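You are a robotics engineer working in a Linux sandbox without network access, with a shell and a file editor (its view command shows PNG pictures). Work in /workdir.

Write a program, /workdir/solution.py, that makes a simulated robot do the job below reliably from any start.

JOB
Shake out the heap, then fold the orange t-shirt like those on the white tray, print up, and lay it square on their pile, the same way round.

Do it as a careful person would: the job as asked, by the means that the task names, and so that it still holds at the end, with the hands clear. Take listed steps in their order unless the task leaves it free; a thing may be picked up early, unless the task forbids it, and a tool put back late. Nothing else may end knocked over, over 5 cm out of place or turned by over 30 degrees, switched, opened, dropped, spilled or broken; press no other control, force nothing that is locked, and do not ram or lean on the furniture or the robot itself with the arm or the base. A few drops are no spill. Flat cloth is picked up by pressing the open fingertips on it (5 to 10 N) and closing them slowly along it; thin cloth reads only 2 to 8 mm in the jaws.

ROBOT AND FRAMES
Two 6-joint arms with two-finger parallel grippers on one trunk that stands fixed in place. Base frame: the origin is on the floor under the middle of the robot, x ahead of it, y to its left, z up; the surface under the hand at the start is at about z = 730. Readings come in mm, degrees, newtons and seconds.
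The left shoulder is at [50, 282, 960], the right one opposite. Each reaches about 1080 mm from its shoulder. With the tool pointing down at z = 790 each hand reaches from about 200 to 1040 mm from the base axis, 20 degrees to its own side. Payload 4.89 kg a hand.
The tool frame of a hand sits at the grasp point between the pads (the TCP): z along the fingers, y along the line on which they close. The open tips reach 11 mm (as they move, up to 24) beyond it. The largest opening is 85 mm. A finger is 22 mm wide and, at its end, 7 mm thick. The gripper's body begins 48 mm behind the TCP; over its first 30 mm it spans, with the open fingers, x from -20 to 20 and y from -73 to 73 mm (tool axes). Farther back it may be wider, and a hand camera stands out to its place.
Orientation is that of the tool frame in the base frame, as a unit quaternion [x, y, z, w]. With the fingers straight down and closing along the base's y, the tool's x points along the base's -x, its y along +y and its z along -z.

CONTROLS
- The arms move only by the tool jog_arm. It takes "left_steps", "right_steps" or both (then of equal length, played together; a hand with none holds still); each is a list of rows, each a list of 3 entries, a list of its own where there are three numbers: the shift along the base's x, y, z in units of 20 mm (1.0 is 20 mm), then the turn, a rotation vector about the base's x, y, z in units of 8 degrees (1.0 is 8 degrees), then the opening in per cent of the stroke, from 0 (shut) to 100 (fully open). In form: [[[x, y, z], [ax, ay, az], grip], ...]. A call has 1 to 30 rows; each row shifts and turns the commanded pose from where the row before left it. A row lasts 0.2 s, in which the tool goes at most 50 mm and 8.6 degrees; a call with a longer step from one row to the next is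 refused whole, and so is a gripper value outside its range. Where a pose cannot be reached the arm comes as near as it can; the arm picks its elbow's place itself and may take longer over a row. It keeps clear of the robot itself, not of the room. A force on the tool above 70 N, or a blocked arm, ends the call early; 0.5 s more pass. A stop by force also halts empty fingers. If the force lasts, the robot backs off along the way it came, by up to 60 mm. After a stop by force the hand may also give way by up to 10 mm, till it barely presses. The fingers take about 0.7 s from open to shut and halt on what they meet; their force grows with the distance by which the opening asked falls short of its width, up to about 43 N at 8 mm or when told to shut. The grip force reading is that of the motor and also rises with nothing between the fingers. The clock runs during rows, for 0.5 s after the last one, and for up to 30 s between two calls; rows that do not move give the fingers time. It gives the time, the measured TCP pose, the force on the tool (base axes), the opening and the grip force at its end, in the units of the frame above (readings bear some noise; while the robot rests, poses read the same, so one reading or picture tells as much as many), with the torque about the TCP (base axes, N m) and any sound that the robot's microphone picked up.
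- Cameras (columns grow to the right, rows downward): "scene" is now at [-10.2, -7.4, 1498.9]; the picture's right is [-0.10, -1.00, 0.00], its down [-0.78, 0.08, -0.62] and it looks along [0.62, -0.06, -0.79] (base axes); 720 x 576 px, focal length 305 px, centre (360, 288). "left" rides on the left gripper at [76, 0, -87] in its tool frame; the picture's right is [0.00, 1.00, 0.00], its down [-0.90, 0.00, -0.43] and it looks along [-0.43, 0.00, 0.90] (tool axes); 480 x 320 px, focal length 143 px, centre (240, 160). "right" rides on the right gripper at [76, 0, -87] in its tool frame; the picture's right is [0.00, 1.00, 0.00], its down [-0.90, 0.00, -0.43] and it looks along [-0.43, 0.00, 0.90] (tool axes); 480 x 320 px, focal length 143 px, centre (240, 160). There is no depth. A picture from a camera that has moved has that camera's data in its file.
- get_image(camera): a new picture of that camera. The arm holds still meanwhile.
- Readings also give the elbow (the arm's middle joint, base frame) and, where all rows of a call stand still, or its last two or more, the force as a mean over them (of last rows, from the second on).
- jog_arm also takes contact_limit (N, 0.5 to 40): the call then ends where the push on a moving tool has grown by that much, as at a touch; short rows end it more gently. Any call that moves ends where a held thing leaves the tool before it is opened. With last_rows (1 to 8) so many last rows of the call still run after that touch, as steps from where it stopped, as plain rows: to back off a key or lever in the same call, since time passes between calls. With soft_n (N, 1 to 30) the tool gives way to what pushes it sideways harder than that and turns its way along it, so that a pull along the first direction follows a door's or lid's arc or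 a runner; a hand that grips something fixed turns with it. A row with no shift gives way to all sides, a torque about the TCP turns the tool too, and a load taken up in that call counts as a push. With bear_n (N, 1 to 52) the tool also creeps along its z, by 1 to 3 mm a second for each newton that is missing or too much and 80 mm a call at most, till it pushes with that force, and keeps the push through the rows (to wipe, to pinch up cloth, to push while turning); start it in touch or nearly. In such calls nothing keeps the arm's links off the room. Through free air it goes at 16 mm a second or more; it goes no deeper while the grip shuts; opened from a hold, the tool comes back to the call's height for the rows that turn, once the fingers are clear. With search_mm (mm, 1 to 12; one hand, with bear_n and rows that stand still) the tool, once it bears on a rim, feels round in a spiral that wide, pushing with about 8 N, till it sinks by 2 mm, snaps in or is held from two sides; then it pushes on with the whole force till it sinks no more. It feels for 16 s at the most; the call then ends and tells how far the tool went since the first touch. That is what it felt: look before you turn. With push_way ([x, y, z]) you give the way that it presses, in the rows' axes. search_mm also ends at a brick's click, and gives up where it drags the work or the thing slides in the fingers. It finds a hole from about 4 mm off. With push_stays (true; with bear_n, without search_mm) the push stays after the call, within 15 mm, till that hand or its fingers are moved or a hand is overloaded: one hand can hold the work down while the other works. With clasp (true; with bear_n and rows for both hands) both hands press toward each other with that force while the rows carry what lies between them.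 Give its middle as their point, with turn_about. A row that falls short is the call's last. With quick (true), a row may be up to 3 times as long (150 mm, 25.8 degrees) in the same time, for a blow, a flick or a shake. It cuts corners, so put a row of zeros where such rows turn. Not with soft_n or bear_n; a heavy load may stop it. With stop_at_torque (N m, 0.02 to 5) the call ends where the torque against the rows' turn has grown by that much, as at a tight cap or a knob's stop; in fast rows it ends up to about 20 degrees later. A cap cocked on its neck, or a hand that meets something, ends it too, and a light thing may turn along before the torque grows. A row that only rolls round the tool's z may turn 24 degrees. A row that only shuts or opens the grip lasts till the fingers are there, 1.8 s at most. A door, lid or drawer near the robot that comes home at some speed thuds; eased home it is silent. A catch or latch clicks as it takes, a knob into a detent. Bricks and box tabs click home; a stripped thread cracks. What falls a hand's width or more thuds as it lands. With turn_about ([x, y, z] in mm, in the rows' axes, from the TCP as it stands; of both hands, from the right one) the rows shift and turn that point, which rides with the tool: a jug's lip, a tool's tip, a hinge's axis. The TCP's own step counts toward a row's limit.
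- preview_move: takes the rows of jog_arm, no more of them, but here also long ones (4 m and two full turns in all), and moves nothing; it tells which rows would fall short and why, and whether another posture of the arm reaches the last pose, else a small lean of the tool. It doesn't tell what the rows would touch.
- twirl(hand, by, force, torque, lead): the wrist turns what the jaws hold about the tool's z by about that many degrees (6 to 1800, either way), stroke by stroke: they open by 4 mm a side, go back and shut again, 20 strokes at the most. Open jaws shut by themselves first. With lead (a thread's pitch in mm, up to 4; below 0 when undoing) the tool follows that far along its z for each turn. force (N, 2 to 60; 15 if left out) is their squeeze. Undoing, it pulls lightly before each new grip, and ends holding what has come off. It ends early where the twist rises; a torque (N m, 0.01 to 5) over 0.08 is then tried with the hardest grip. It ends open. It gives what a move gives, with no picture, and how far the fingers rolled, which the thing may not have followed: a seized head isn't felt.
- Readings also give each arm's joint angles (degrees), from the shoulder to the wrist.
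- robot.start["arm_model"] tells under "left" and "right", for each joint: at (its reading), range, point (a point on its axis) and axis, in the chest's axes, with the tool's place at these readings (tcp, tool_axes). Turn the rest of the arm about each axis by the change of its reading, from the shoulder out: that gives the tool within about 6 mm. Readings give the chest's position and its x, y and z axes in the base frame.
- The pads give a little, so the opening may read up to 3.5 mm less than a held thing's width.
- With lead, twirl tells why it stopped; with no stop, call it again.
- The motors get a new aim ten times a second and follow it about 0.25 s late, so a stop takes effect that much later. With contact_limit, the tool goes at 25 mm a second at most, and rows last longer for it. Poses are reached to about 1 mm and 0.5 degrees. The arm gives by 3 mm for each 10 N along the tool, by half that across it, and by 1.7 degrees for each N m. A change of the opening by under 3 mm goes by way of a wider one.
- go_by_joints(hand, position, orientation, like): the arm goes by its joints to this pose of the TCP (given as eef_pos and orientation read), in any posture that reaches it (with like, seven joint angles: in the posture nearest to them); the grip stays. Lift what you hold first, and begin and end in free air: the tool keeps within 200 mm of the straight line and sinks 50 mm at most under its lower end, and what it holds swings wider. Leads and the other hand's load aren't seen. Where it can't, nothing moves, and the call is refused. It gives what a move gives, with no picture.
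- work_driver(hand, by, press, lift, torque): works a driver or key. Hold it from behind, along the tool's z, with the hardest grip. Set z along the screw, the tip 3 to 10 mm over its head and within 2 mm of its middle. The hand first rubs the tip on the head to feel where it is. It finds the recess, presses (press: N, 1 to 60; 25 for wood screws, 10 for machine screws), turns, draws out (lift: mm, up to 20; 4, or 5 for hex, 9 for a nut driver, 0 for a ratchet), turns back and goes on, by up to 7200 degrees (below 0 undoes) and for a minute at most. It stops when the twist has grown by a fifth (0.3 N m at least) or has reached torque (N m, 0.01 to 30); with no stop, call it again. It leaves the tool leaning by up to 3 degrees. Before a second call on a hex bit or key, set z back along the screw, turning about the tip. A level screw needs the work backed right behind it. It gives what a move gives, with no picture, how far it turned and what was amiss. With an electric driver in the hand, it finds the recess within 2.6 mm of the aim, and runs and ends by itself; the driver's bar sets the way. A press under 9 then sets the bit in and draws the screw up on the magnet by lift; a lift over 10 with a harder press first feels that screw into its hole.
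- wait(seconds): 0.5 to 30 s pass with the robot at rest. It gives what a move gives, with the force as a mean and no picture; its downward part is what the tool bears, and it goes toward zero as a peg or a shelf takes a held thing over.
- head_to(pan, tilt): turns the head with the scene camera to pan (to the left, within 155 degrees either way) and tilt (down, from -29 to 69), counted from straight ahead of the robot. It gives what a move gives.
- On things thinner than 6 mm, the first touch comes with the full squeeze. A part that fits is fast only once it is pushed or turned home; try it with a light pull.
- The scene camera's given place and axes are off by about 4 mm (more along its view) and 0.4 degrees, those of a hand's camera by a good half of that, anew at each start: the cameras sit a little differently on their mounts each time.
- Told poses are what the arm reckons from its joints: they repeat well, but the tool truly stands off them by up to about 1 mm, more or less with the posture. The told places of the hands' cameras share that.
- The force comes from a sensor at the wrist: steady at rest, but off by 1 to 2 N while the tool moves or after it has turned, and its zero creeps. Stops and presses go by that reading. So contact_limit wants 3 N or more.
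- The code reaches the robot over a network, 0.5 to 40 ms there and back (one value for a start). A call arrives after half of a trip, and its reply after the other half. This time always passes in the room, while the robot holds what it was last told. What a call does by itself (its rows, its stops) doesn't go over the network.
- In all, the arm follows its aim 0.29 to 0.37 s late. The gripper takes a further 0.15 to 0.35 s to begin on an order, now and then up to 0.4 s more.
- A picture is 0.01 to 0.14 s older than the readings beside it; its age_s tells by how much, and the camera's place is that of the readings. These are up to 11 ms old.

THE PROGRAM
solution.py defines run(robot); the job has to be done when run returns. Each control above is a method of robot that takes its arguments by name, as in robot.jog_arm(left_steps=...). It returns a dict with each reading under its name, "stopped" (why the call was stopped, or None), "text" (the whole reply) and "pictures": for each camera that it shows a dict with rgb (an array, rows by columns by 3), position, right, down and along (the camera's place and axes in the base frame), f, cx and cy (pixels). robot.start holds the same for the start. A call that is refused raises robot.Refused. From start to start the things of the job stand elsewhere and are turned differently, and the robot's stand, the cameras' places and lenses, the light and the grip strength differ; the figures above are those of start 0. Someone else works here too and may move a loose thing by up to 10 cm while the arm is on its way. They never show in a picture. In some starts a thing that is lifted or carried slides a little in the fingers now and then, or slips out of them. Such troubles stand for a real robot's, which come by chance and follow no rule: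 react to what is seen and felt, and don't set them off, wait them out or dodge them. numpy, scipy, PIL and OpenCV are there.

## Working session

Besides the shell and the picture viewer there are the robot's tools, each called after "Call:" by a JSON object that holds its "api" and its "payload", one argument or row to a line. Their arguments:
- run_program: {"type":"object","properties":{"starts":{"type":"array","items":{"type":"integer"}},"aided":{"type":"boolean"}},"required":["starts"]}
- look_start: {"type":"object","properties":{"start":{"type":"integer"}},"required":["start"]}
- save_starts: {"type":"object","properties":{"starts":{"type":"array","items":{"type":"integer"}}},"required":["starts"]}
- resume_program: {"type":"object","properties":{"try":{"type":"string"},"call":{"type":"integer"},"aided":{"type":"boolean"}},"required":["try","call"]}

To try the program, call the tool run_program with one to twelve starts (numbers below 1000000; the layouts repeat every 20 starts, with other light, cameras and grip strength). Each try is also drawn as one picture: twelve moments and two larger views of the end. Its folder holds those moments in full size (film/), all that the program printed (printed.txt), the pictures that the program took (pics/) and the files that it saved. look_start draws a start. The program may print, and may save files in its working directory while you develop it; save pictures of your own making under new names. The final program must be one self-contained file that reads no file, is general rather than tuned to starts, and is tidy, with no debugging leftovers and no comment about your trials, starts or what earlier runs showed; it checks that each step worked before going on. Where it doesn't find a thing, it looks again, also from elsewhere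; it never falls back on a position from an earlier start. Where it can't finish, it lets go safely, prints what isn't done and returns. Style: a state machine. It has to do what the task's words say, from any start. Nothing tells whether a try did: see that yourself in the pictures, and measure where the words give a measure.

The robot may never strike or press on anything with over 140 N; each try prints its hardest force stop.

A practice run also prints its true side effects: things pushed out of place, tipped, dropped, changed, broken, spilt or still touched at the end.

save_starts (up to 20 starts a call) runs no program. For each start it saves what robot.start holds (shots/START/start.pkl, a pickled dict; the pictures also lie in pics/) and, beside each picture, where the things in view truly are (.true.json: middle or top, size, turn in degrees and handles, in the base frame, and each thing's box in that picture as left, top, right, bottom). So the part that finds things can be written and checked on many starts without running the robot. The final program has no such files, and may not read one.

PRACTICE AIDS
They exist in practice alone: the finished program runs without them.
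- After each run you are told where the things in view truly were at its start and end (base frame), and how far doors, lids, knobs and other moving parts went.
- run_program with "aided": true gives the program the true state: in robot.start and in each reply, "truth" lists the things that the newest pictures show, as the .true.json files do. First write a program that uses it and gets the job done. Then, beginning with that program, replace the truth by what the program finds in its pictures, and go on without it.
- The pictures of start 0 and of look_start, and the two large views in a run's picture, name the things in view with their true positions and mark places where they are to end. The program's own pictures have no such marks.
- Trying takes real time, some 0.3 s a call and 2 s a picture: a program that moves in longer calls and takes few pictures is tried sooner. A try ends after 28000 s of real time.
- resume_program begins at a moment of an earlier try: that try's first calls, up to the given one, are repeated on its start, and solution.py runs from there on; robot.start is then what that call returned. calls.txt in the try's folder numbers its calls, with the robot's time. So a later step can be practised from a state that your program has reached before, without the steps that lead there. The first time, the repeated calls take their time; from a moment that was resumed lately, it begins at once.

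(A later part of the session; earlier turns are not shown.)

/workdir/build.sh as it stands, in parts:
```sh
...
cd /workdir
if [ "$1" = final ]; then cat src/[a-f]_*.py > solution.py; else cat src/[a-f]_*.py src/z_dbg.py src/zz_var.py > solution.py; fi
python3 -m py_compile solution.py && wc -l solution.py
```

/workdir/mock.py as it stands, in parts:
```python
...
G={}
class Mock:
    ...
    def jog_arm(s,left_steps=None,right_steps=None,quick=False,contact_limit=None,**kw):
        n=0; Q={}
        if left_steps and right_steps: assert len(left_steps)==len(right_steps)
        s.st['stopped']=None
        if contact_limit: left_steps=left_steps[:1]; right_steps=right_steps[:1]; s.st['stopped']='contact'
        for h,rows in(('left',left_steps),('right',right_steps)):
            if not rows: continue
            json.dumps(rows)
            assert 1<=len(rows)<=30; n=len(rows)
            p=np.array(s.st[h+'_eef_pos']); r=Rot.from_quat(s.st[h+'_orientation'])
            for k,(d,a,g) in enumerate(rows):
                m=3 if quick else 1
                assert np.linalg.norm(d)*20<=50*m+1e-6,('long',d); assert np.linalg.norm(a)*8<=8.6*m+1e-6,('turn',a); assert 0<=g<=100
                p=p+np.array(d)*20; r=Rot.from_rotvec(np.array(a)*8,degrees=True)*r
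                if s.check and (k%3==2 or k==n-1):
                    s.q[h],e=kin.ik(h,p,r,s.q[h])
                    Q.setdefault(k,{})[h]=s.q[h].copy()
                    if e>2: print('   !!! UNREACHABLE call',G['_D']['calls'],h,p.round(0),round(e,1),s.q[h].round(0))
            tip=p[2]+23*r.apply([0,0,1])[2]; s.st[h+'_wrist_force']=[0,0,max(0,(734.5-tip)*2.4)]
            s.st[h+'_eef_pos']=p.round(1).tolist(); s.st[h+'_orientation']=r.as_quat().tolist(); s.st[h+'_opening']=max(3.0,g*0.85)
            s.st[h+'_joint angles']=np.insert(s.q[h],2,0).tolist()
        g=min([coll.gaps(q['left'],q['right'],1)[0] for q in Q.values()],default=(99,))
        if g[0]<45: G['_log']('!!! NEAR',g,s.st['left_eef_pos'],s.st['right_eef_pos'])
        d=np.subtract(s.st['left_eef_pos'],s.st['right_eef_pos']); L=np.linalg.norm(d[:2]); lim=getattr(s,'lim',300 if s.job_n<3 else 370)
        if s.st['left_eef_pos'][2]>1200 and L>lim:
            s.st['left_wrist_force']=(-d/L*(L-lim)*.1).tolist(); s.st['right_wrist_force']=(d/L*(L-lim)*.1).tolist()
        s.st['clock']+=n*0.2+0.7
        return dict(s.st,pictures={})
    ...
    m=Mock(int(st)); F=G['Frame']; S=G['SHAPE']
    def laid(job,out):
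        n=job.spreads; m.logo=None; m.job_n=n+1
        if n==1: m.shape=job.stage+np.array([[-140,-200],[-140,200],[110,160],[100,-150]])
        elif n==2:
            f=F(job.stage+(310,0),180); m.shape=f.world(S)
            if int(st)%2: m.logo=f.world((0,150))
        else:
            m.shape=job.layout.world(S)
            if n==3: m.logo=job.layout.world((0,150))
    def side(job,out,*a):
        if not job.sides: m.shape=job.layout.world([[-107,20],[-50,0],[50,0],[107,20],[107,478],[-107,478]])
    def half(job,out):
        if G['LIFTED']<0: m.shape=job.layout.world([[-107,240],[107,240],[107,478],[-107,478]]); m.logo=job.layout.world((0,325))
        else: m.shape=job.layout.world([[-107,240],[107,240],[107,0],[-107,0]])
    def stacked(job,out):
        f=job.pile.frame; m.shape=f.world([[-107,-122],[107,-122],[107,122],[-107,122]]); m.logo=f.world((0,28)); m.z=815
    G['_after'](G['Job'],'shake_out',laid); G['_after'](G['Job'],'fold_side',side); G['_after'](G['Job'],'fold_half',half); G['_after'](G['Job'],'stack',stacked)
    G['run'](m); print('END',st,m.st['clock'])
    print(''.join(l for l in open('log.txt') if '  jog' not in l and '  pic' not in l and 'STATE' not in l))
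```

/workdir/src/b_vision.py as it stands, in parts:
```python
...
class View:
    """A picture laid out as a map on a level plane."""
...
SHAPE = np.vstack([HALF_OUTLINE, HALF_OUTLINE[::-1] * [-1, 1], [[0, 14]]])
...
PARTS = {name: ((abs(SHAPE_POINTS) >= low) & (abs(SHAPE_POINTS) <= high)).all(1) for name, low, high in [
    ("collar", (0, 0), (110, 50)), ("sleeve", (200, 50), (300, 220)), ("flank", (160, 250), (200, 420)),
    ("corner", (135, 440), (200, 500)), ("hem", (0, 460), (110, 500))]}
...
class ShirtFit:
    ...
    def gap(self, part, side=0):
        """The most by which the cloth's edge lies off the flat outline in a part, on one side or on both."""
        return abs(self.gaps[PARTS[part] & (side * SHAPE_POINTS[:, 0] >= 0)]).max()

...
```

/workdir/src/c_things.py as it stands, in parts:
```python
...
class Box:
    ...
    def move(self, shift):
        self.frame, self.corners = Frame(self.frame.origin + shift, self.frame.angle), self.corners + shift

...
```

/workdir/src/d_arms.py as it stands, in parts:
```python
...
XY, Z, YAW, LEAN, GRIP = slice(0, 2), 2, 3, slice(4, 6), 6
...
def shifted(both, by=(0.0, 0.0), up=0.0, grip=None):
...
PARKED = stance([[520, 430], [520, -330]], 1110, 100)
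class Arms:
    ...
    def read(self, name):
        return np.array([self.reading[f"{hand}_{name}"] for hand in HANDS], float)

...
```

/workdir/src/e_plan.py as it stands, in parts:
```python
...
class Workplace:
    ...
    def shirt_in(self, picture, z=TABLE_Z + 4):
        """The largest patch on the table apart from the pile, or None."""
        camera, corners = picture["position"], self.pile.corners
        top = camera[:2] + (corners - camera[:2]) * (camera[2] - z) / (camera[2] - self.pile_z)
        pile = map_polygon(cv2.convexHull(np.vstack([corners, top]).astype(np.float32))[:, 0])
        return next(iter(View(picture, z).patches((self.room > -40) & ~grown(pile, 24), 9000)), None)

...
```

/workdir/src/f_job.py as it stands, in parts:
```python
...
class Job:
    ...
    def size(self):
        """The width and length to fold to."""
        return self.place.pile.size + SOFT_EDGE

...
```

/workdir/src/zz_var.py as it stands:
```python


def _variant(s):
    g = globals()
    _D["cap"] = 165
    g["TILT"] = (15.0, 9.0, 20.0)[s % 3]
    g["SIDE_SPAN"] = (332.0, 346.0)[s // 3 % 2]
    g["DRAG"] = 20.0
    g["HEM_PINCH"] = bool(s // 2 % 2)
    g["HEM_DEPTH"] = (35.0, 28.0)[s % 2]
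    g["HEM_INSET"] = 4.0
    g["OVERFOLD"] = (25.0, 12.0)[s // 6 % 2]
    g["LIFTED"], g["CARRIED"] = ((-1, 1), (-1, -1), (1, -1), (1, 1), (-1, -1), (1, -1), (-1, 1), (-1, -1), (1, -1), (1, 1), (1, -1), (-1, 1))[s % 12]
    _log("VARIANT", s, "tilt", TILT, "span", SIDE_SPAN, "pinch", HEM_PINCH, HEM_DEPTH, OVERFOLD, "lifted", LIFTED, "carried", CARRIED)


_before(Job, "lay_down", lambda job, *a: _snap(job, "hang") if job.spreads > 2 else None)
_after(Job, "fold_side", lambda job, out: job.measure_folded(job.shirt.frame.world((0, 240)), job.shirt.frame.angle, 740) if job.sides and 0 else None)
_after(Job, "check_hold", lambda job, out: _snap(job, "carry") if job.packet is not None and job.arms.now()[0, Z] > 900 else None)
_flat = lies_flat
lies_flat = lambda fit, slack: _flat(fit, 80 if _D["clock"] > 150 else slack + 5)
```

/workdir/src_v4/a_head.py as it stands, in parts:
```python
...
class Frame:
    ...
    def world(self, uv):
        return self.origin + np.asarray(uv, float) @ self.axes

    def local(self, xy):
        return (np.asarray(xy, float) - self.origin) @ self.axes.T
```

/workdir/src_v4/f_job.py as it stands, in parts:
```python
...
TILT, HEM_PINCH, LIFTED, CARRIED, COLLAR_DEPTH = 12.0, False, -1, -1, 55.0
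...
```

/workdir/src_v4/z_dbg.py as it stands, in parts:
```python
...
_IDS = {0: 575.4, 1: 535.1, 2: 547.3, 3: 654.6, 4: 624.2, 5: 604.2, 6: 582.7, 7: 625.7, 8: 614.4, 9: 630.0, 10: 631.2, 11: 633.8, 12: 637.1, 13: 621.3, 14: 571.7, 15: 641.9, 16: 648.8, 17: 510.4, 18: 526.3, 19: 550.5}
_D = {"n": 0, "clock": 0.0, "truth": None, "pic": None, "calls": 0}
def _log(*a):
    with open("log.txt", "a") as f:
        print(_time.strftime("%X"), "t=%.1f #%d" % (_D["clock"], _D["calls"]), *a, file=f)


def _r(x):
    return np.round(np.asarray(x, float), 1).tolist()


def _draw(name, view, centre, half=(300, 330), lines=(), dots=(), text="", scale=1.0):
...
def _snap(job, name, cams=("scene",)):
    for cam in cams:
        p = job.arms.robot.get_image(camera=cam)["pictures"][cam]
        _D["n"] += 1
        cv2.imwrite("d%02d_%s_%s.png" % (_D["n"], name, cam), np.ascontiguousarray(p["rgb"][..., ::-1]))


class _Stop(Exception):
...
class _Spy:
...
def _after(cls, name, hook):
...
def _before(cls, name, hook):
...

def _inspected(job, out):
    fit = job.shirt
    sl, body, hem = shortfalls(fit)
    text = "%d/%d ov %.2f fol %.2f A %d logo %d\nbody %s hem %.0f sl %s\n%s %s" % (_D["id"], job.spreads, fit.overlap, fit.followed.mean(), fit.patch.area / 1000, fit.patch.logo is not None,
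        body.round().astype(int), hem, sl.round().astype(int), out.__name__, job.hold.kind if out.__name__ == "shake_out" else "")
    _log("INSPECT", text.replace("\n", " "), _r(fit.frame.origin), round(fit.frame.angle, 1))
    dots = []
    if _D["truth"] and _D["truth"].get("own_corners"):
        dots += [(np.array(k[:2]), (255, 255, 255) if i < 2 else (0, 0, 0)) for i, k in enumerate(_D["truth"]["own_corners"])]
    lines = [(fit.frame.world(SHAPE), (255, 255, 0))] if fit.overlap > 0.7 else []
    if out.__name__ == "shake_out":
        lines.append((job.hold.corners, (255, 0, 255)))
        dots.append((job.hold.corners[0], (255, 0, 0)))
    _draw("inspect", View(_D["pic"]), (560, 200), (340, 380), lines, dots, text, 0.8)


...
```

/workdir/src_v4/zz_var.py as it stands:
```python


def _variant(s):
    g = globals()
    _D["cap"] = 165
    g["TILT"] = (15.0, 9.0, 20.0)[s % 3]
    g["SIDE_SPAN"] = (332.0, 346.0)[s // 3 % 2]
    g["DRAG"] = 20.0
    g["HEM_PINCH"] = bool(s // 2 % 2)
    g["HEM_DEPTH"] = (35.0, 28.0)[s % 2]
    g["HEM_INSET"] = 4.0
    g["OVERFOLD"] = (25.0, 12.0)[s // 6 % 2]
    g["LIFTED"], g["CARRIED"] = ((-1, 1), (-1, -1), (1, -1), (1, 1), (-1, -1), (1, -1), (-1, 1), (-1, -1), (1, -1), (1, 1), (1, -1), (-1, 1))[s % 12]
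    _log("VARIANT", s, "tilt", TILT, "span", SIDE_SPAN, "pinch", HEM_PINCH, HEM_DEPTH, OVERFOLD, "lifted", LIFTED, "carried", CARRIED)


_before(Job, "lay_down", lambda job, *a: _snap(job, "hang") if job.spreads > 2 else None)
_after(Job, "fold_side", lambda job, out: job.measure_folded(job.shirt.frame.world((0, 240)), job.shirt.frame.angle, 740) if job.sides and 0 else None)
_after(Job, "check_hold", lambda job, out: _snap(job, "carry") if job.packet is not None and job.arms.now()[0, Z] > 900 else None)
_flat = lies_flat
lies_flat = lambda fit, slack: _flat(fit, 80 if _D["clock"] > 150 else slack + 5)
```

View /workdir/v/a.png

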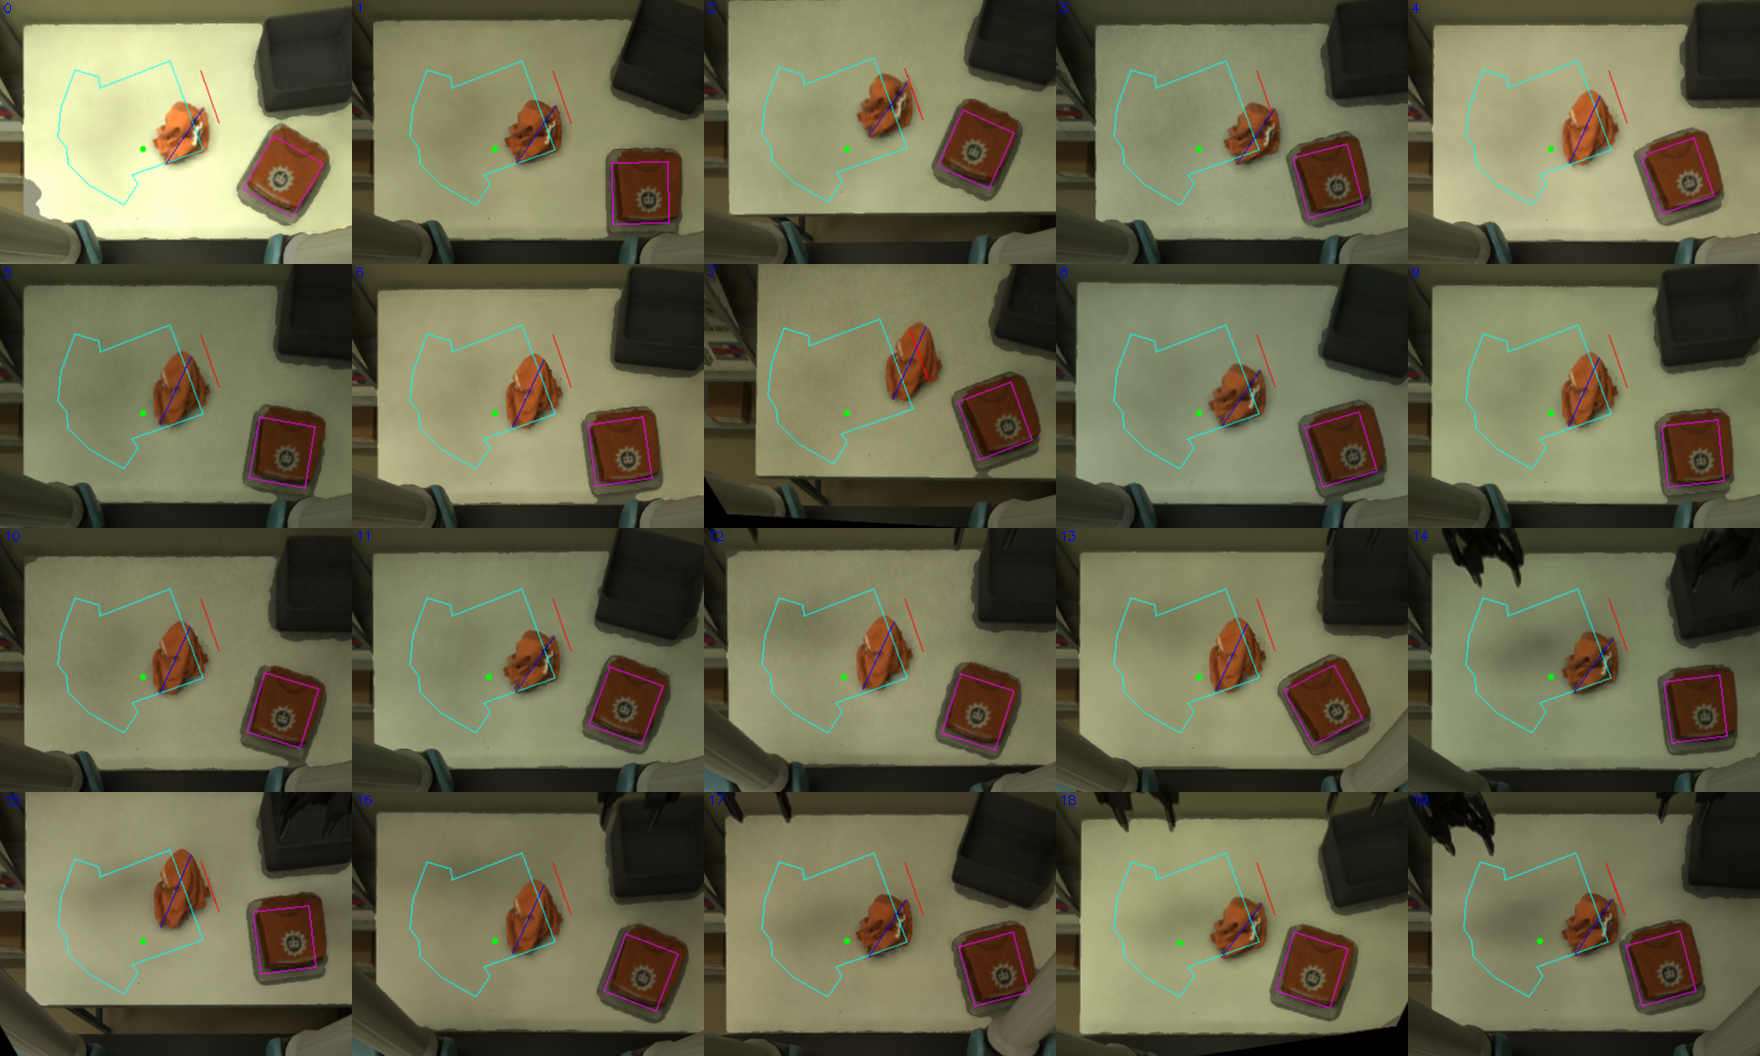

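```bash
cd /workdir; sed -i 's/(self.room > -40)/(self.room > -25)/' src/e_plan.py; python3 - <<'EOF'
s=open('src/z_dbg.py').read()
a=s.index('def _inspected')
s=s[:a].replace("job.arms.robot","job.robot")+'''def _gaps(fit):
    g = {n: [int(fit.gap(n, sd)) for sd in (1, -1)] for n in PARTS}
    return f"co{g['collar']} sl{g['sleeve']}\\nfl{g['flank']} cr{g['corner']} h{g['hem']}".replace(", ", ",")


def _inspected(job, out):
    fit = job.shirt
    text = "%d/%d ov %.2f A %d logo %d t%d\\n%s\\n%s %s" % (_D["id"], len(job.spreads), fit.overlap, fit.patch.area / 1000, fit.patch.logo is not None, job.tilt,
        _gaps(fit), out.__name__, job.hold.kind if out.__name__ == "shake_out" else "")
    _log("INSPECT", text.replace("\\n", " "), _r(fit.frame.origin), round(fit.frame.angle, 1))
    dots = []
    if _D["truth"] and _D["truth"].get("own_corners"):
        dots += [(np.array(k[:2]), (255, 255, 255) if i < 2 else (0, 0, 0)) for i, k in enumerate(_D["truth"]["own_corners"])]
    lines = [(fit.frame.world(SHAPE), (255, 255, 0))] if fit.overlap > 0.66 else []
    if out.__name__ == "shake_out":
        lines.append((job.hold.corners, (255, 0, 255)))
        dots.append((job.hold.corners[0], (255, 0, 0)))
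    _draw("inspect", View(_D["pic"]), fit.patch.middle + (25, 0), (325, 330), lines, dots, text, 0.9)


def _measured(job, box, z, turn):
    text = "%d size %s out %.0f fill %.2f" % (_D["id"], _r(box.size), box.stick_out, box.fill)
    if box.logo is not None:
        text += "\\nlogo %s from collar %.0f" % (_r(box.logo), box.logo[1] + box.size[1] / 2 - job.place.pile.logo[1] - job.place.pile.size[1] / 2)
    _log("FOLDED", text.replace("\\n", " "), _r(box.frame.origin), round(box.frame.angle, 1), "aim", _r(job.size), "in fit", _r(job.shirt.frame.local(box.corners)))
    _draw("folded", View(_D["pic"], z), box.frame.origin, (200, 270) if not turn else (200, 200), [(box.corners, (255, 255, 0))], (), text, 1.6)


def _piled(place, out, near):
    _D["top"] = out
    _log("PILE", out and (_r(out[0].frame.origin), round(out[0].frame.angle, 1), _r(out[0].size), round(out[1], 1), "out %.0f" % out[0].stick_out, _r(out[0].logo)))


def _checked(job, out):
    pile, text = job.place.pile, "%d %s" % (_D["id"], out.__name__)
    if _D["top"]:
        top, z = _D["top"]
        L = pile.frame.local(top.patch.outline)
        text += " dz %.0f logo %s\\nover %s %s out %.0f" % (z - job.place.pile_z, _r(pile.frame.local(top.patch.logo) - (0, pile.logo[1])), _r(-L.min(0) - pile.size / 2), _r(L.max(0) - pile.size / 2), top.stick_out)
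    _log("CHECK", text.replace("\\n", " "), "TRUE", _D["truth"] and (_r(pile.frame.local(np.array(_D["truth"]["corners"])[:, :2])), _r(pile.frame.local(_D["truth"]["neck"][:2])), _D["truth"]["top_z"]))
    _draw("final", View(_D["pic"], job.place.pile_z + 12), pile.frame.origin, (190, 200), [(pile.corners, (255, 255, 0))], (), text, 2.0)
    if out.__name__ == "finish":
        _profile(job, "profile", pile.frame, job.place.pile_z)


def _profile(job, name, frame, z):
    both = PARKED.copy()
    both[0, XY], both[0, Z], both[0, YAW], both[0, LEAN] = frame.origin + (0, 235), z + 15, -90, (0, -35)
    both[1, XY] = (450, -560)
    job.hands.move(shifted(both, up=np.array([200, 0])), both)
    _snap(job, name, ("left",))
    job.hands.move(shifted(both, up=np.array([200, 0])))


def _state(name):
    def hook(job):
        _log("STATE", name)
        if _D["clock"] > _D.get("cap", 1e9) and name in ("shake_out", "take_back") or _D["clock"] > _D.get("cap", 1e9) + 130 and name == "survey":
            raise _Stop()
    return hook


_after(Job, "inspect", _inspected)
_after(Job, "folded_box", _measured)
_after(Job, "check", _checked)
_after(Workplace, "measure_pile", _piled)
_after(Workplace, "pile_shift", lambda place, out: _log("SHIFT", _r(out)))
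_after(Workplace, "find_corners", lambda place, out, hold: _log("CORNERS", _r(hold.corners), _r(out - hold.corners)))
_after(Hands, "shake", lambda hands, out, *a: _log("STRETCH", round(out)))
_before(Job, "recover", lambda job: _snap(job, "recover"))
for _n in ("survey", "inspect", "shake_out", "smooth_hem", "fold_side", "fold_half", "stack", "check", "take_back", "recover", "release", "finish"):
    _before(Job, _n, _state(_n))
_run = run


def print(*a, **kw):
    import builtins
    builtins.print(*a, **kw)
    if not kw:
        _log("PRINT", *a)


def run(robot):
    _D["id"] = min(_IDS, key=lambda s: abs(_IDS[s] - robot.start["left_eef_pos"][0]))
    _variant(_D["id"])
    try:
        _run(_Spy(robot))
    except _Stop:
        _log("CAPPED")
    except Exception:
        _log(_tb.format_exc())
        print(_tb.format_exc()[-600:])
    _log("END")
'''
open('src/z_dbg.py','w').write(s)
open('src/zz_var.py','w').write('''

def _variant(s):
    g = globals()
    _D["cap"] = 270
    g["TILT"] = (11.0, 13.0)[s % 2]
    _log("VARIANT", s, "tilt", TILT)
''')
s=open('mock.py').read()
a=s.index("    def laid(job,out):")
s=s[:a]+'''    def laid(job,out):
        n=len(job.spreads); m.logo=None; m.job_n=n+1; P=job.place
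        if hasattr(m,'z'): del m.z
        if n==1: m.shape=P.stage+np.array([[-140,-200],[-140,200],[110,160],[100,-150]])
        elif n==2:
            f=F(P.stage+(310,0),180); m.shape=f.world(S)
            if int(st)%2: m.logo=f.world((0,150))
        else:
            m.shape=P.layout.world(S)
            if n==3: m.logo=P.layout.world((0,150))
    def side(job,out,*a):
        if not job.sides: m.shape=job.place.layout.world([[-104,20],[-50,0],[50,0],[104,20],[104,478],[-104,478]])
    def half(job,out):
        L=job.place.layout; m.z=748; m.shape=L.world([[-107,245],[107,245],[107,490],[-107,490]]); m.logo=L.world((0,490-150))
    def stacked(job,out):
        f=job.place.pile.frame; off=40*(int(st)%4==3 and len(job.spreads)<5); m.shape=f.world([[-107+off,-122],[107+off,-122],[107+off,122],[-107+off,122]]); m.logo=f.world((off,28)); m.z=815
    def back(job,out): laid(job,out)
    G['_after'](G['Job'],'shake_out',laid); G['_after'](G['Job'],'fold_side',side); G['_after'](G['Job'],'fold_half',half); G['_after'](G['Job'],'stack',stacked); G['_after'](G['Job'],'take_back',back)
    G['_variant']=lambda s:None
    G['run'](m); print('END',st,m.st['clock'])
    print(''.join(l[9:] for l in open('log.txt') if '  jog' not in l and '  pic' not in l and 'STATE' not in l and 'preview' not in l and 'CORNERS' not in l))
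'''
s=s.replace("s.st[h+'_wrist_force']=[0,0,max(0,(734.5-tip)*2.4)]","s.st[h+'_wrist_force']=[0,0,max(0,((734.5 if np.linalg.norm(p[:2]-s.pile['centre'][:2])>130 else 808)-tip)*2.4)]")
open('mock.py','w').write(s)
EOF
./build.sh; time python3 mock.py 0 19 2>&1 | cut -c1-220
```

```text
1214 solution.py
Done: the shirt is folded and lies square on the pile.
END 0 250.0
t=7.5 #6 PILE ([419.3, -358.3], np.float64(149.8), [217.1, 246.6], np.float64(796.3), 'out 1', [0.2, 28.0])
t=10.4 #9 INSPECT 0/0 ov 0.17 A 30 logo 0 t12 co[83,152] sl[10,276] fl[192,304] cr[256,347] h[265,308] shake_out rim [620.8, -180.9] 60.5
t=30.4 #25 STRETCH 317
t=44.7 #33 INSPECT 0/1 ov 0.48 A 89 logo 0 t12 co[228,228] sl[153,143] fl[18,18] cr[25,22] h[2,2] shake_out corners [857.0, 152.6] 180.0
t=61.7 #45 STRETCH 318
t=76.0 #53 INSPECT 0/2 ov 0.98 A 177 logo 0 t12 co[5,5] sl[5,4] fl[5,4] cr[4,4] h[4,4] shake_out right side [830.5, 150.2] 179.9
t=95.5 #64 STRETCH 342
t=110.2 #72 INSPECT 0/3 ov 0.98 A 177 logo 1 t12 co[6,5] sl[4,5] fl[7,4] cr[5,4] h[5,4] shake_out right side [514.0, 440.0] 290.0
t=125.9 #83 STRETCH 342
t=140.6 #90 INSPECT 0/4 ov 0.98 A 177 logo 0 t12 co[6,5] sl[4,5] fl[7,4] cr[5,4] h[5,4] smooth_hem  [514.0, 440.0] 290.0
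t=156.6 #100 INSPECT 0/4 ov 0.98 A 177 logo 0 t12 co[6,5] sl[4,5] fl[7,4] cr[5,4] h[5,4] fold_side  [514.0, 440.0] 290.0
t=190.2 #122 FOLDED 0 size [207.0, 475.7] out 2 fill 0.98 [595.0, 215.6] 290.0 aim [222.1, 257.6] in fit [[-104.3, 0.7], [102.7, 0.7], [102.7, 476.4], [-104.3, 476.4]]
t=213.6 #132 FOLDED 0 size [214.3, 247.5] out 1 fill 0.98 logo [0.1, 28.0] from collar 1 [638.8, 94.7] 470.0 aim [222.1, 257.6] in fit [[106.1, 491.0], [-108.1, 491.0], [-108.1, 243.5], [106.1, 243.5]]
t=229.7 #139 SHIFT [0.0, 0.0]
t=241.1 #145 PILE ([419.8, -358.1], np.float64(149.7), [220.7, 251.7], np.float64(814.5), 'out 1', [0.5, 28.4])
t=241.1 #145 CHECK 0 finish dz 18 logo [-0.0, 0.1] over [3.0, 3.5] [1.9, 2.9] out 1 TRUE None
t=250.0 #149 PRINT Done: the shirt is folded and lies square on the pile.
t=250.0 #149 END

Done: the shirt is folded and lies square on the pile.
END 19 652.2000000000002
t=7.7 #6 PILE ([421.7, -249.9], np.float64(-165.0), [218.6, 244.8], np.float64(795.1), 'out 4', [1.0, 32.4])
t=10.6 #9 INSPECT 19/0 ov 0.17 A 30 logo 0 t12 co[80,147] sl[9,270] fl[188,299] cr[254,342] h[264,304] shake_out rim [617.8, -184.5] 59.5
t=29.7 #24 STRETCH 313
t=44.2 #32 INSPECT 19/1 ov 0.48 A 89 logo 0 t12 co[228,228] sl[151,143] fl[20,18] cr[25,22] h[2,2] shake_out corners [827.0, 192.4] 179.8
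t=61.2 #44 STRETCH 318
t=75.7 #52 INSPECT 19/2 ov 0.98 A 176 logo 1 t12 co[5,6] sl[4,4] fl[6,6] cr[4,4] h[4,4] shake_out right side [800.3, 190.2] 180.0
t=75.7 #52 !!! NEAR (27, 'upper', 'w2') [658.0, 425.5, 873.0] [338.4, 344.9, 873.0]
t=81.0 #55 !!! NEAR (40, 'upper', 'w2') [660.0, 435.0, 777.5] [339.3, 343.7, 777.5]
t=86.4 #59 !!! NEAR (39, 'upper', 'w2') [470.0, 345.8, 1331.1] [470.0, 34.2, 1264.9]
t=93.8 #63 STRETCH 342
t=108.3 #71 INSPECT 19/3 ov 0.98 A 176 logo 1 t12 co[4,6] sl[6,5] fl[4,4] cr[6,4] h[6,5] shake_out right side [514.6, 460.3] 289.9
t=124.0 #82 STRETCH 342
t=138.5 #89 INSPECT 19/4 ov 0.98 A 176 logo 0 t12 co[4,6] sl[6,5] fl[4,4] cr[6,4] h[6,5] smooth_hem  [514.6, 460.3] 289.9
t=154.5 #99 INSPECT 19/4 ov 0.98 A 176 logo 0 t12 co[4,6] sl[6,5] fl[4,4] cr[6,4] h[6,5] fold_side  [514.6, 460.3] 289.9
t=188.1 #121 FOLDED 19 size [206.7, 474.8] out 1 fill 0.98 [594.6, 235.4] 289.9 aim [223.6, 255.8] in fit [[-104.9, 1.3], [101.9, 1.3], [101.9, 476.1], [-104.9, 476.1]]
t=211.5 #131 FOLDED 19 size [217.1, 248.2] out 1 fill 0.98 logo [0.7, 27.3] from collar -3 [639.4, 115.2] 469.9 aim [223.6, 255.8] in fit [[108.2, 491.0], [-108.9, 491.0], [-108.9, 242.9], [108.2, 242.9]]
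t=227.0 #138 SHIFT [0.0, 0.0]
t=237.8 #144 PILE ([429.2, -273.0], np.float64(-165.3), [255.6, 253.8], np.float64(813.5), 'out 2', [16.4, 29.3])
t=237.8 #144 CHECK 19 take_back dz 18 logo [40.4, -4.3] over [-4.7, 6.6] [44.4, 3.9] out 2 TRUE None
t=263.8 #157 INSPECT 19/4 ov 0.98 A 176 logo 0 t12 co[4,6] sl[5,5] fl[4,4] cr[5,4] h[6,5] smooth_hem  [514.6, 460.3] 289.9
t=279.8 #167 INSPECT 19/4 ov 0.98 A 176 logo 0 t12 co[4,6] sl[6,5] fl[4,4] cr[6,4] h[6,5] fold_side  [514.6, 460.3] 289.9
t=313.4 #189 FOLDED 19 size [206.7, 474.8] out 1 fill 0.98 [594.6, 235.4] 289.9 aim [223.6, 255.8] in fit [[-104.9, 1.3], [101.9, 1.3], [101.9, 476.1], [-104.9, 476.1]]
t=336.8 #199 FOLDED 19 size [217.1, 248.2] out 1 fill 0.98 logo [0.5, 27.2] from collar -4 [639.4, 115.2] 469.9 aim [223.6, 255.8] in fit [[108.2, 491.0], [-108.9, 491.0], [-108.9, 242.9], [108.2, 242.9]]
t=352.3 #206 SHIFT [0.0, 0.0]
t=363.1 #212 PILE ([429.2, -273.0], np.float64(-165.3), [255.6, 253.7], np.float64(813.5), 'out 2', [16.4, 29.4])
t=363.1 #212 CHECK 19 take_back dz 18 logo [40.4, -4.2] over [-4.7, 6.5] [44.3, 4.0] out 2 TRUE None
t=389.1 #225 INSPECT 19/4 ov 0.98 A 176 logo 0 t12 co[4,6] sl[5,5] fl[4,4] cr[5,4] h[6,5] smooth_hem  [514.6, 460.3] 289.9
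t=405.1 #235 INSPECT 19/4 ov 0.98 A 176 logo 0 t12 co[4,6] sl[5,5] fl[4,4] cr[6,4] h[6,5] fold_side  [514.6, 460.3] 289.9
t=438.5 #257 FOLDED 19 size [206.7, 474.8] out 1 fill 0.98 [594.6, 235.4] 289.9 aim [223.6, 255.8] in fit [[-104.9, 1.3], [101.9, 1.3], [101.9, 476.1], [-104.9, 476.1]]
t=461.9 #267 FOLDED 19 size [217.1, 248.3] out 1 fill 0.98 logo [0.7, 27.2] from collar -3 [639.4, 115.2] 469.9 aim [223.6, 255.8] in fit [[108.2, 491.0], [-108.9, 491.0], [-108.9, 242.7], [108.2, 242.7]]
t=477.4 #274 SHIFT [0.0, 0.0]
t=488.2 #280 PILE ([429.2, -273.0], np.float64(-165.3), [255.5, 253.8], np.float64(813.5), 'out 2', [16.3, 29.3])
t=488.2 #280 CHECK 19 take_back dz 18 logo [40.4, -4.3] over [-4.7, 6.6] [44.4, 3.9] out 2 TRUE None
t=514.2 #294 INSPECT 19/4 ov 0.98 A 176 logo 0 t12 co[4,6] sl[5,5] fl[4,4] cr[5,4] h[6,5] shake_out left side [514.6, 460.3] 289.9
t=529.9 #305 STRETCH 342
t=544.4 #312 INSPECT 19/5 ov 0.98 A 176 logo 0 t12 co[4,6] sl[5,5] fl[4,4] cr[5,4] h[6,5] smooth_hem  [514.6, 460.3] 289.9
t=560.4 #322 INSPECT 19/5 ov 0.98 A 176 logo 0 t12 co[4,6] sl[6,5] fl[4,4] cr[6,4] h[6,5] fold_side  [514.6, 460.3] 289.9
t=594.0 #344 FOLDED 19 size [206.7, 474.8] out 1 fill 0.98 [594.6, 235.4] 289.9 aim [223.6, 255.8] in fit [[-104.9, 1.3], [101.9, 1.3], [101.9, 476.1], [-104.9, 476.1]]
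t=617.4 #354 FOLDED 19 size [217.1, 248.2] out 1 fill 0.98 logo [0.7, 27.3] from collar -3 [639.4, 115.2] 469.9 aim [223.6, 255.8] in fit [[108.2, 491.0], [-108.9, 491.0], [-108.9, 242.9], [108.2, 242.9]]
t=632.9 #361 SHIFT [0.0, 0.0]
t=643.9 #367 PILE ([422.7, -250.3], np.float64(-165.1), [220.3, 252.8], np.float64(816.2), 'out 1', [-0.0, 29.0])
t=643.9 #367 CHECK 19 finish dz 21 logo [0.5, -4.3] over [1.0, 5.2] [2.2, 3.6] out 1 TRUE None
t=652.2 #371 PRINT Done: the shirt is folded and lies square on the pile.
t=652.2 #371 END

real	0m34.567s
user	0m34.121s
sys	0m1.236s
```

Call:
{"api": "run_program", "payload": {
  "starts": [12,13,14,15,16,17,18,19,20,21,22,27],
  "aided": true
}}

```text
start 12: the program ran to its end; ended at 272 s after 146 calls; force stops 0; side effects: none; picture: runs/011_start12/film.png
truly, at the start (base frame, mm): orange club t-shirt middle [574.0, 20.0, 765.0], its own corners (two of the hem, then the upper outer ends) [[493.0, 25.0, 732.0], [569.0, 43.0, 731.0], [591.0, -78.0, 731.0], [513.0, 93.0, 733.0]], the middle of its top edge [665.0, -33.0, 731.0], 17% lying open; folded orange t-shirt middle [392.0, -327.0, 786.0], turned -108.0 degrees; folded orange t-shirt middle [392.0, -338.0, 765.0], turned -107.0 degrees; folded orange t-shirt middle [399.0, -332.0, 744.0], turned -110.0 degrees; white shirt tray middle [395.0, -331.0, 735.0], turned -109.0 degrees
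truly, at the end (base frame, mm): orange club t-shirt middle [380.0, -325.0, 808.0], its own corners (two of the hem, then the upper outer ends) [[498.0, -298.0, 804.0], [454.0, -408.0, 806.0], [408.0, -383.0, 807.0], [418.0, -347.0, 801.0]], the middle of its top edge [496.0, -355.0, 798.0], 29% lying open; folded orange t-shirt middle [391.0, -327.0, 786.0], turned -108.0 degrees; folded orange t-shirt middle [391.0, -338.0, 765.0], turned -107.0 degrees; folded orange t-shirt middle [399.0, -332.0, 744.0], turned -110.0 degrees; white shirt tray middle [395.0, -331.0, 735.0], turned -109.0 degrees
Done: the shirt is folded and lies square on the pile.

start 13: the program ran to its end; ended at 299 s after 163 calls; force stops 0; side effects: none; picture: runs/011_start13/film.png
truly, at the start (base frame, mm): orange club t-shirt middle [574.0, 20.0, 765.0], its own corners (two of the hem, then the upper outer ends) [[493.0, 25.0, 732.0], [569.0, 43.0, 731.0], [591.0, -78.0, 731.0], [513.0, 93.0, 733.0]], the middle of its top edge [665.0, -33.0, 731.0], 17% lying open; folded orange t-shirt middle [417.0, -303.0, 786.0], turned -62.0 degrees; folded orange t-shirt middle [423.0, -308.0, 765.0], turned -61.0 degrees; folded orange t-shirt middle [425.0, -300.0, 744.0], turned -63.0 degrees; gray shirt tote middle [830.0, -453.0, 772.0], turned 90.0 degrees; white shirt tray middle [422.0, -303.0, 735.0], turned -62.0 degrees
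truly, at the end (base frame, mm): orange club t-shirt middle [679.0, 93.0, 734.0], its own corners (two of the hem, then the upper outer ends) [[900.0, -36.0, 732.0], [601.0, -167.0, 732.0], [393.0, 137.0, 737.0], [871.0, 276.0, 733.0]], the middle of its top edge [618.0, 301.0, 732.0], 93% lying open; folded orange t-shirt middle [417.0, -303.0, 786.0], turned -62.0 degrees; folded orange t-shirt middle [423.0, -308.0, 765.0], turned -61.0 degrees; folded orange t-shirt middle [425.0, -300.0, 744.0], turned -63.0 degrees; white shirt tray middle [422.0, -303.0, 735.0], turned -62.0 degrees

start 14: the program ran to its end; ended at 287 s after 158 calls; force stops 0; side effects: none; picture: runs/011_start14/film.png
truly, at the start (base frame, mm): orange club t-shirt middle [556.0, 0.0, 765.0], its own corners (two of the hem, then the upper outer ends) [[637.0, -5.0, 732.0], [561.0, -23.0, 731.0], [539.0, 98.0, 731.0], [617.0, -73.0, 733.0]], the middle of its top edge [465.0, 53.0, 731.0], 17% lying open; folded orange t-shirt middle [403.0, -377.0, 786.0], turned -83.0 degrees; folded orange t-shirt middle [410.0, -378.0, 765.0], turned -82.0 degrees; folded orange t-shirt middle [415.0, -372.0, 744.0], turned -85.0 degrees; white shirt tray middle [408.0, -380.0, 735.0], turned -84.0 degrees; gray shirt tote middle [800.0, -451.0, 772.0], turned 101.0 degrees
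truly, at the end (base frame, mm): orange club t-shirt middle [453.0, 134.0, 740.0], its own corners (two of the hem, then the upper outer ends) [[543.0, 31.0, 740.0], [507.0, 311.0, 749.0], [507.0, 310.0, 731.0], [511.0, 98.0, 745.0]], the middle of its top edge [584.0, 89.0, 732.0], 41% lying open; folded orange t-shirt middle [403.0, -377.0, 786.0], turned -83.0 degrees; folded orange t-shirt middle [410.0, -378.0, 765.0], turned -82.0 degrees; folded orange t-shirt middle [415.0, -372.0, 744.0], turned -85.0 degrees; white shirt tray middle [408.0, -380.0, 735.0], turned -84.0 degrees

start 15: the program ran to its end; ended at 296 s after 167 calls; force stops 0; side effects: none; picture: runs/011_start15/film.png
truly, at the start (base frame, mm): orange club t-shirt middle [674.0, 20.0, 765.0], its own corners (two of the hem, then the upper outer ends) [[593.0, 25.0, 732.0], [669.0, 43.0, 731.0], [691.0, -78.0, 731.0], [613.0, 93.0, 733.0]], the middle of its top edge [765.0, -33.0, 731.0], 17% lying open; folded orange t-shirt middle [524.0, -366.0, 786.0], turned -83.0 degrees; folded orange t-shirt middle [531.0, -367.0, 765.0], turned -81.0 degrees; folded orange t-shirt middle [536.0, -361.0, 744.0], turned -84.0 degrees; white shirt tray middle [529.0, -369.0, 735.0], turned -83.0 degrees
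truly, at the end (base frame, mm): orange club t-shirt middle [614.0, 202.0, 736.0], its own corners (two of the hem, then the upper outer ends) [[585.0, -54.0, 753.0], [808.0, 29.0, 734.0], [794.0, 393.0, 746.0], [360.0, 174.0, 748.0]], the middle of its top edge [531.0, 392.0, 732.0], 88% lying open; folded orange t-shirt middle [524.0, -366.0, 786.0], turned -83.0 degrees; folded orange t-shirt middle [531.0, -367.0, 765.0], turned -81.0 degrees; folded orange t-shirt middle [536.0, -361.0, 744.0], turned -84.0 degrees; white shirt tray middle [529.0, -369.0, 735.0], turned -83.0 degrees

start 16: the program ran to its end; ended at 277 s after 152 calls; force stops 0; side effects: none; picture: runs/011_start16/film.png
truly, at the start (base frame, mm): orange club t-shirt middle [574.0, 20.0, 765.0], its own corners (two of the hem, then the upper outer ends) [[493.0, 25.0, 732.0], [569.0, 43.0, 731.0], [591.0, -78.0, 731.0], [513.0, 93.0, 733.0]], the middle of its top edge [665.0, -33.0, 731.0], 17% lying open; folded orange t-shirt middle [404.0, -380.0, 786.0], turned -111.0 degrees; folded orange t-shirt middle [403.0, -389.0, 765.0], turned -110.0 degrees; folded orange t-shirt middle [411.0, -383.0, 744.0], turned -112.0 degrees; white shirt tray middle [407.0, -384.0, 735.0], turned -111.0 degrees
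truly, at the end (base frame, mm): orange club t-shirt middle [665.0, 19.0, 744.0], its own corners (two of the hem, then the upper outer ends) [[733.0, -54.0, 741.0], [640.0, -92.0, 738.0], [689.0, 2.0, 735.0], [644.0, -3.0, 742.0]], the middle of its top edge [711.0, -89.0, 732.0], 27% lying open; folded orange t-shirt middle [404.0, -380.0, 786.0], turned -111.0 degrees; folded orange t-shirt middle [403.0, -389.0, 765.0], turned -110.0 degrees; folded orange t-shirt middle [411.0, -383.0, 744.0], turned -112.0 degrees; white shirt tray middle [407.0, -384.0, 735.0], turned -111.0 degrees

start 17: the program ran to its end; ended at 293 s after 174 calls; force stops 2, the hardest at 103 N; side effects: none; picture: runs/011_start17/film.png
truly, at the start (base frame, mm): orange club t-shirt middle [556.0, 0.0, 765.0], its own corners (two of the hem, then the upper outer ends) [[637.0, -4.0, 732.0], [561.0, -23.0, 731.0], [539.0, 98.0, 731.0], [617.0, -73.0, 733.0]], the middle of its top edge [465.0, 53.0, 731.0], 17% lying open; gray shirt tote middle [797.0, -417.0, 772.0], turned 70.0 degrees; folded orange t-shirt middle [416.0, -385.0, 786.0], turned -75.0 degrees; folded orange t-shirt middle [423.0, -386.0, 765.0], turned -74.0 degrees; folded orange t-shirt middle [427.0, -378.0, 744.0], turned -76.0 degrees; white shirt tray middle [421.0, -387.0, 735.0], turned -75.0 degrees
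truly, at the end (base frame, mm): orange club t-shirt middle [557.0, 148.0, 735.0], its own corners (two of the hem, then the upper outer ends) [[644.0, 408.0, 741.0], [354.0, 354.0, 741.0], [349.0, -48.0, 745.0], [831.0, 117.0, 739.0]], the middle of its top edge [611.0, -58.0, 732.0], 91% lying open; folded orange t-shirt middle [416.0, -385.0, 786.0], turned -75.0 degrees; folded orange t-shirt middle [423.0, -386.0, 765.0], turned -74.0 degrees; folded orange t-shirt middle [427.0, -378.0, 744.0], turned -76.0 degrees; white shirt tray middle [421.0, -387.0, 735.0], turned -75.0 degrees
survey: a move was stopped: stopped in row 7 (left hand): the force on the tool passed its limit at 101 N (the readings are from after the stop); the commanded pose is now the measured one
survey: a move was stopped: stopped in row 3 (left hand): the force on the tool passed its limit at 103 N (the readings are from after the stop); the commanded pose is now the measured one
release: an arm fell short

start 18: the program ran to its end; ended at 247 s after 134 calls; force stops 0; side effects: none; picture: runs/011_start18/film.png
truly, at the start (base frame, mm): orange club t-shirt middle [556.0, 0.0, 765.0], its own corners (two of the hem, then the upper outer ends) [[637.0, -5.0, 732.0], [561.0, -23.0, 731.0], [539.0, 98.0, 731.0], [617.0, -73.0, 733.0]], the middle of its top edge [465.0, 53.0, 731.0], 17% lying open; folded orange t-shirt middle [413.0, -262.0, 786.0], turned -107.0 degrees; folded orange t-shirt middle [413.0, -274.0, 765.0], turned -106.0 degrees; folded orange t-shirt middle [420.0, -268.0, 744.0], turned -108.0 degrees; white shirt tray middle [417.0, -266.0, 735.0], turned -107.0 degrees; gray shirt tote middle [796.0, -465.0, 772.0], turned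 103.0 degrees
truly, at the end (base frame, mm): orange club t-shirt middle [410.0, -256.0, 809.0], its own corners (two of the hem, then the upper outer ends) [[522.0, -244.0, 811.0], [511.0, -337.0, 807.0], [416.0, -319.0, 805.0], [450.0, -198.0, 804.0]], the middle of its top edge [520.0, -296.0, 804.0], 28% lying open; folded orange t-shirt middle [413.0, -262.0, 786.0], turned -107.0 degrees; folded orange t-shirt middle [413.0, -274.0, 765.0], turned -106.0 degrees; folded orange t-shirt middle [420.0, -268.0, 744.0], turned -109.0 degrees; white shirt tray middle [418.0, -267.0, 735.0], turned -107.0 degrees
Done: the shirt is folded and lies square on the pile.

start 19: the program ran to its end; ended at 170 s after 125 calls; force stops 0; side effects: none; picture: runs/011_start19/film.png
truly, at the start (base frame, mm): orange club t-shirt middle [556.0, 0.0, 765.0], its own corners (two of the hem, then the upper outer ends) [[637.0, -5.0, 732.0], [561.0, -23.0, 731.0], [539.0, 98.0, 731.0], [617.0, -73.0, 733.0]], the middle of its top edge [465.0, 53.0, 731.0], 17% lying open; folded orange t-shirt middle [419.0, -250.0, 786.0], turned -75.0 degrees; folded orange t-shirt middle [425.0, -251.0, 765.0], turned -74.0 degrees; folded orange t-shirt middle [429.0, -243.0, 744.0], turned -76.0 degrees; white shirt tray middle [424.0, -252.0, 735.0], turned -75.0 degrees; gray shirt tote middle [828.0, -506.0, 772.0], turned 86.0 degrees
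truly, at the end (base frame, mm): orange club t-shirt middle [556.0, 0.0, 765.0], its own corners (two of the hem, then the upper outer ends) [[637.0, -5.0, 732.0], [561.0, -23.0, 731.0], [539.0, 98.0, 731.0], [617.0, -73.0, 733.0]], the middle of its top edge [465.0, 53.0, 731.0], 17% lying open; folded orange t-shirt middle [419.0, -250.0, 786.0], turned -75.0 degrees; folded orange t-shirt middle [425.0, -251.0, 765.0], turned -74.0 degrees; folded orange t-shirt middle [429.0, -243.0, 744.0], turned -76.0 degrees; white shirt tray middle [424.0, -252.0, 735.0], turned -75.0 degrees
inspect: the shirt is not where it was seen
inspect: the shirt is not where it was seen
inspect: the shirt is not where it was seen
inspect: the shirt is not where it was seen
inspect: the shirt is not where it was seen
inspect: the shirt is not where it was seen
inspect: the shirt is not where it was seen
inspect: the shirt is not where it was seen
inspect: the shirt is not where it was seen
inspect: the shirt is not where it was seen
inspect: the shirt is not where it was seen
inspect: the shirt is not where it was seen
inspect: the shirt is not where it was seen
inspect: the shirt is not where it was seen
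inspect: the shirt is not where it was seen
inspect: the shirt is not where it was seen
inspect: the shirt is not where it was seen
inspect: the shirt is not where it was seen
inspect: the shirt is not where it was seen
inspect: the shirt is not where it was seen
Not done: the shirt is not folded and not laid on the pile.

start 20: the program ran to its end; ended at 248 s after 134 calls; force stops 0; side effects: none; picture: runs/011_start20/film.png
truly, at the start (base frame, mm): orange club t-shirt middle [556.0, 0.0, 765.0], its own corners (two of the hem, then the upper outer ends) [[637.0, -5.0, 732.0], [561.0, -23.0, 731.0], [539.0, 98.0, 731.0], [617.0, -73.0, 733.0]], the middle of its top edge [465.0, 53.0, 731.0], 17% lying open; gray shirt tote middle [783.0, -435.0, 772.0], turned 97.0 degrees; folded orange t-shirt middle [419.0, -359.0, 786.0], turned -120.0 degrees; folded orange t-shirt middle [418.0, -362.0, 765.0], turned -118.0 degrees; folded orange t-shirt middle [426.0, -360.0, 744.0], turned -121.0 degrees; white shirt tray middle [422.0, -364.0, 735.0], turned -120.0 degrees
truly, at the end (base frame, mm): orange club t-shirt middle [405.0, -357.0, 809.0], its own corners (two of the hem, then the upper outer ends) [[520.0, -369.0, 805.0], [456.0, -476.0, 804.0], [421.0, -407.0, 801.0], [412.0, -355.0, 801.0]], the middle of its top edge [514.0, -408.0, 799.0], 29% lying open; folded orange t-shirt middle [417.0, -357.0, 786.0], turned -120.0 degrees; folded orange t-shirt middle [415.0, -361.0, 765.0], turned -119.0 degrees; folded orange t-shirt middle [423.0, -358.0, 744.0], turned -121.0 degrees; white shirt tray middle [421.0, -363.0, 735.0], turned -120.0 degrees
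Done: the shirt is folded and lies square on the pile.

start 21: the program ran to its end; ended at 288 s after 163 calls; force stops 0; side effects: none; picture: runs/011_start21/film.png
truly, at the start (base frame, mm): orange club t-shirt middle [556.0, 0.0, 765.0], its own corners (two of the hem, then the upper outer ends) [[637.0, -5.0, 732.0], [561.0, -23.0, 731.0], [539.0, 98.0, 731.0], [617.0, -73.0, 733.0]], the middle of its top edge [465.0, 53.0, 731.0], 17% lying open; folded orange t-shirt middle [359.0, -380.0, 786.0], turned -89.0 degrees; folded orange t-shirt middle [365.0, -385.0, 765.0], turned -88.0 degrees; folded orange t-shirt middle [367.0, -381.0, 744.0], turned -91.0 degrees; white shirt tray middle [364.0, -383.0, 735.0], turned -90.0 degrees
truly, at the end (base frame, mm): orange club t-shirt middle [698.0, 113.0, 743.0], its own corners (two of the hem, then the upper outer ends) [[882.0, 261.0, 741.0], [774.0, 258.0, 753.0], [608.0, -64.0, 732.0], [820.0, 212.0, 731.0]], the middle of its top edge [539.0, 152.0, 739.0], 43% lying open; folded orange t-shirt middle [359.0, -380.0, 786.0], turned -89.0 degrees; folded orange t-shirt middle [365.0, -385.0, 765.0], turned -88.0 degrees; folded orange t-shirt middle [367.0, -381.0, 744.0], turned -91.0 degrees; white shirt tray middle [364.0, -383.0, 735.0], turned -90.0 degrees

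start 22: the program ran to its end; ended at 274 s after 152 calls; force stops 0; side effects: none; picture: runs/011_start22/film.png
truly, at the start (base frame, mm): orange club t-shirt middle [656.0, 0.0, 765.0], its own corners (two of the hem, then the upper outer ends) [[737.0, -5.0, 732.0], [661.0, -23.0, 731.0], [639.0, 98.0, 731.0], [717.0, -73.0, 733.0]], the middle of its top edge [565.0, 53.0, 731.0], 17% lying open; folded orange t-shirt middle [517.0, -320.0, 786.0], turned -114.0 degrees; folded orange t-shirt middle [516.0, -327.0, 765.0], turned -112.0 degrees; folded orange t-shirt middle [524.0, -322.0, 744.0], turned -115.0 degrees; white shirt tray middle [520.0, -325.0, 735.0], turned -114.0 degrees
truly, at the end (base frame, mm): orange club t-shirt middle [627.0, 173.0, 736.0], its own corners (two of the hem, then the upper outer ends) [[654.0, -43.0, 737.0], [806.0, 24.0, 732.0], [790.0, 399.0, 745.0], [364.0, 116.0, 739.0]], the middle of its top edge [529.0, 347.0, 732.0], 82% lying open; folded orange t-shirt middle [517.0, -320.0, 786.0], turned -114.0 degrees; folded orange t-shirt middle [516.0, -327.0, 765.0], turned -112.0 degrees; folded orange t-shirt middle [524.0, -322.0, 744.0], turned -115.0 degrees; white shirt tray middle [520.0, -325.0, 735.0], turned -114.0 degrees
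shake_out: the cloth is not where it was seen

start 27: the program ran to its end; ended at 310 s after 166 calls; force stops 0; side effects: none; picture: runs/011_start27/film.png
truly, at the start (base frame, mm): orange club t-shirt middle [674.0, -80.0, 765.0], its own corners (two of the hem, then the upper outer ends) [[593.0, -75.0, 732.0], [669.0, -57.0, 731.0], [691.0, -178.0, 731.0], [613.0, -7.0, 733.0]], the middle of its top edge [765.0, -133.0, 731.0], 17% lying open; folded orange t-shirt middle [490.0, -389.0, 786.0], turned -70.0 degrees; folded orange t-shirt middle [496.0, -394.0, 765.0], turned -69.0 degrees; folded orange t-shirt middle [500.0, -384.0, 744.0], turned -71.0 degrees; white shirt tray middle [495.0, -390.0, 735.0], turned -70.0 degrees
truly, at the end (base frame, mm): orange club t-shirt middle [482.0, -398.0, 809.0], its own corners (two of the hem, then the upper outer ends) [[555.0, -344.0, 803.0], [589.0, -410.0, 811.0], [527.0, -451.0, 805.0], [499.0, -352.0, 811.0]], the middle of its top edge [601.0, -359.0, 798.0], 28% lying open; folded orange t-shirt middle [488.0, -390.0, 786.0], turned -70.0 degrees; folded orange t-shirt middle [494.0, -395.0, 765.0], turned -69.0 degrees; folded orange t-shirt middle [497.0, -385.0, 744.0], turned -71.0 degrees; white shirt tray middle [494.0, -391.0, 735.0], turned -70.0 degrees
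Done: the shirt is folded and lies square on the pile.
```

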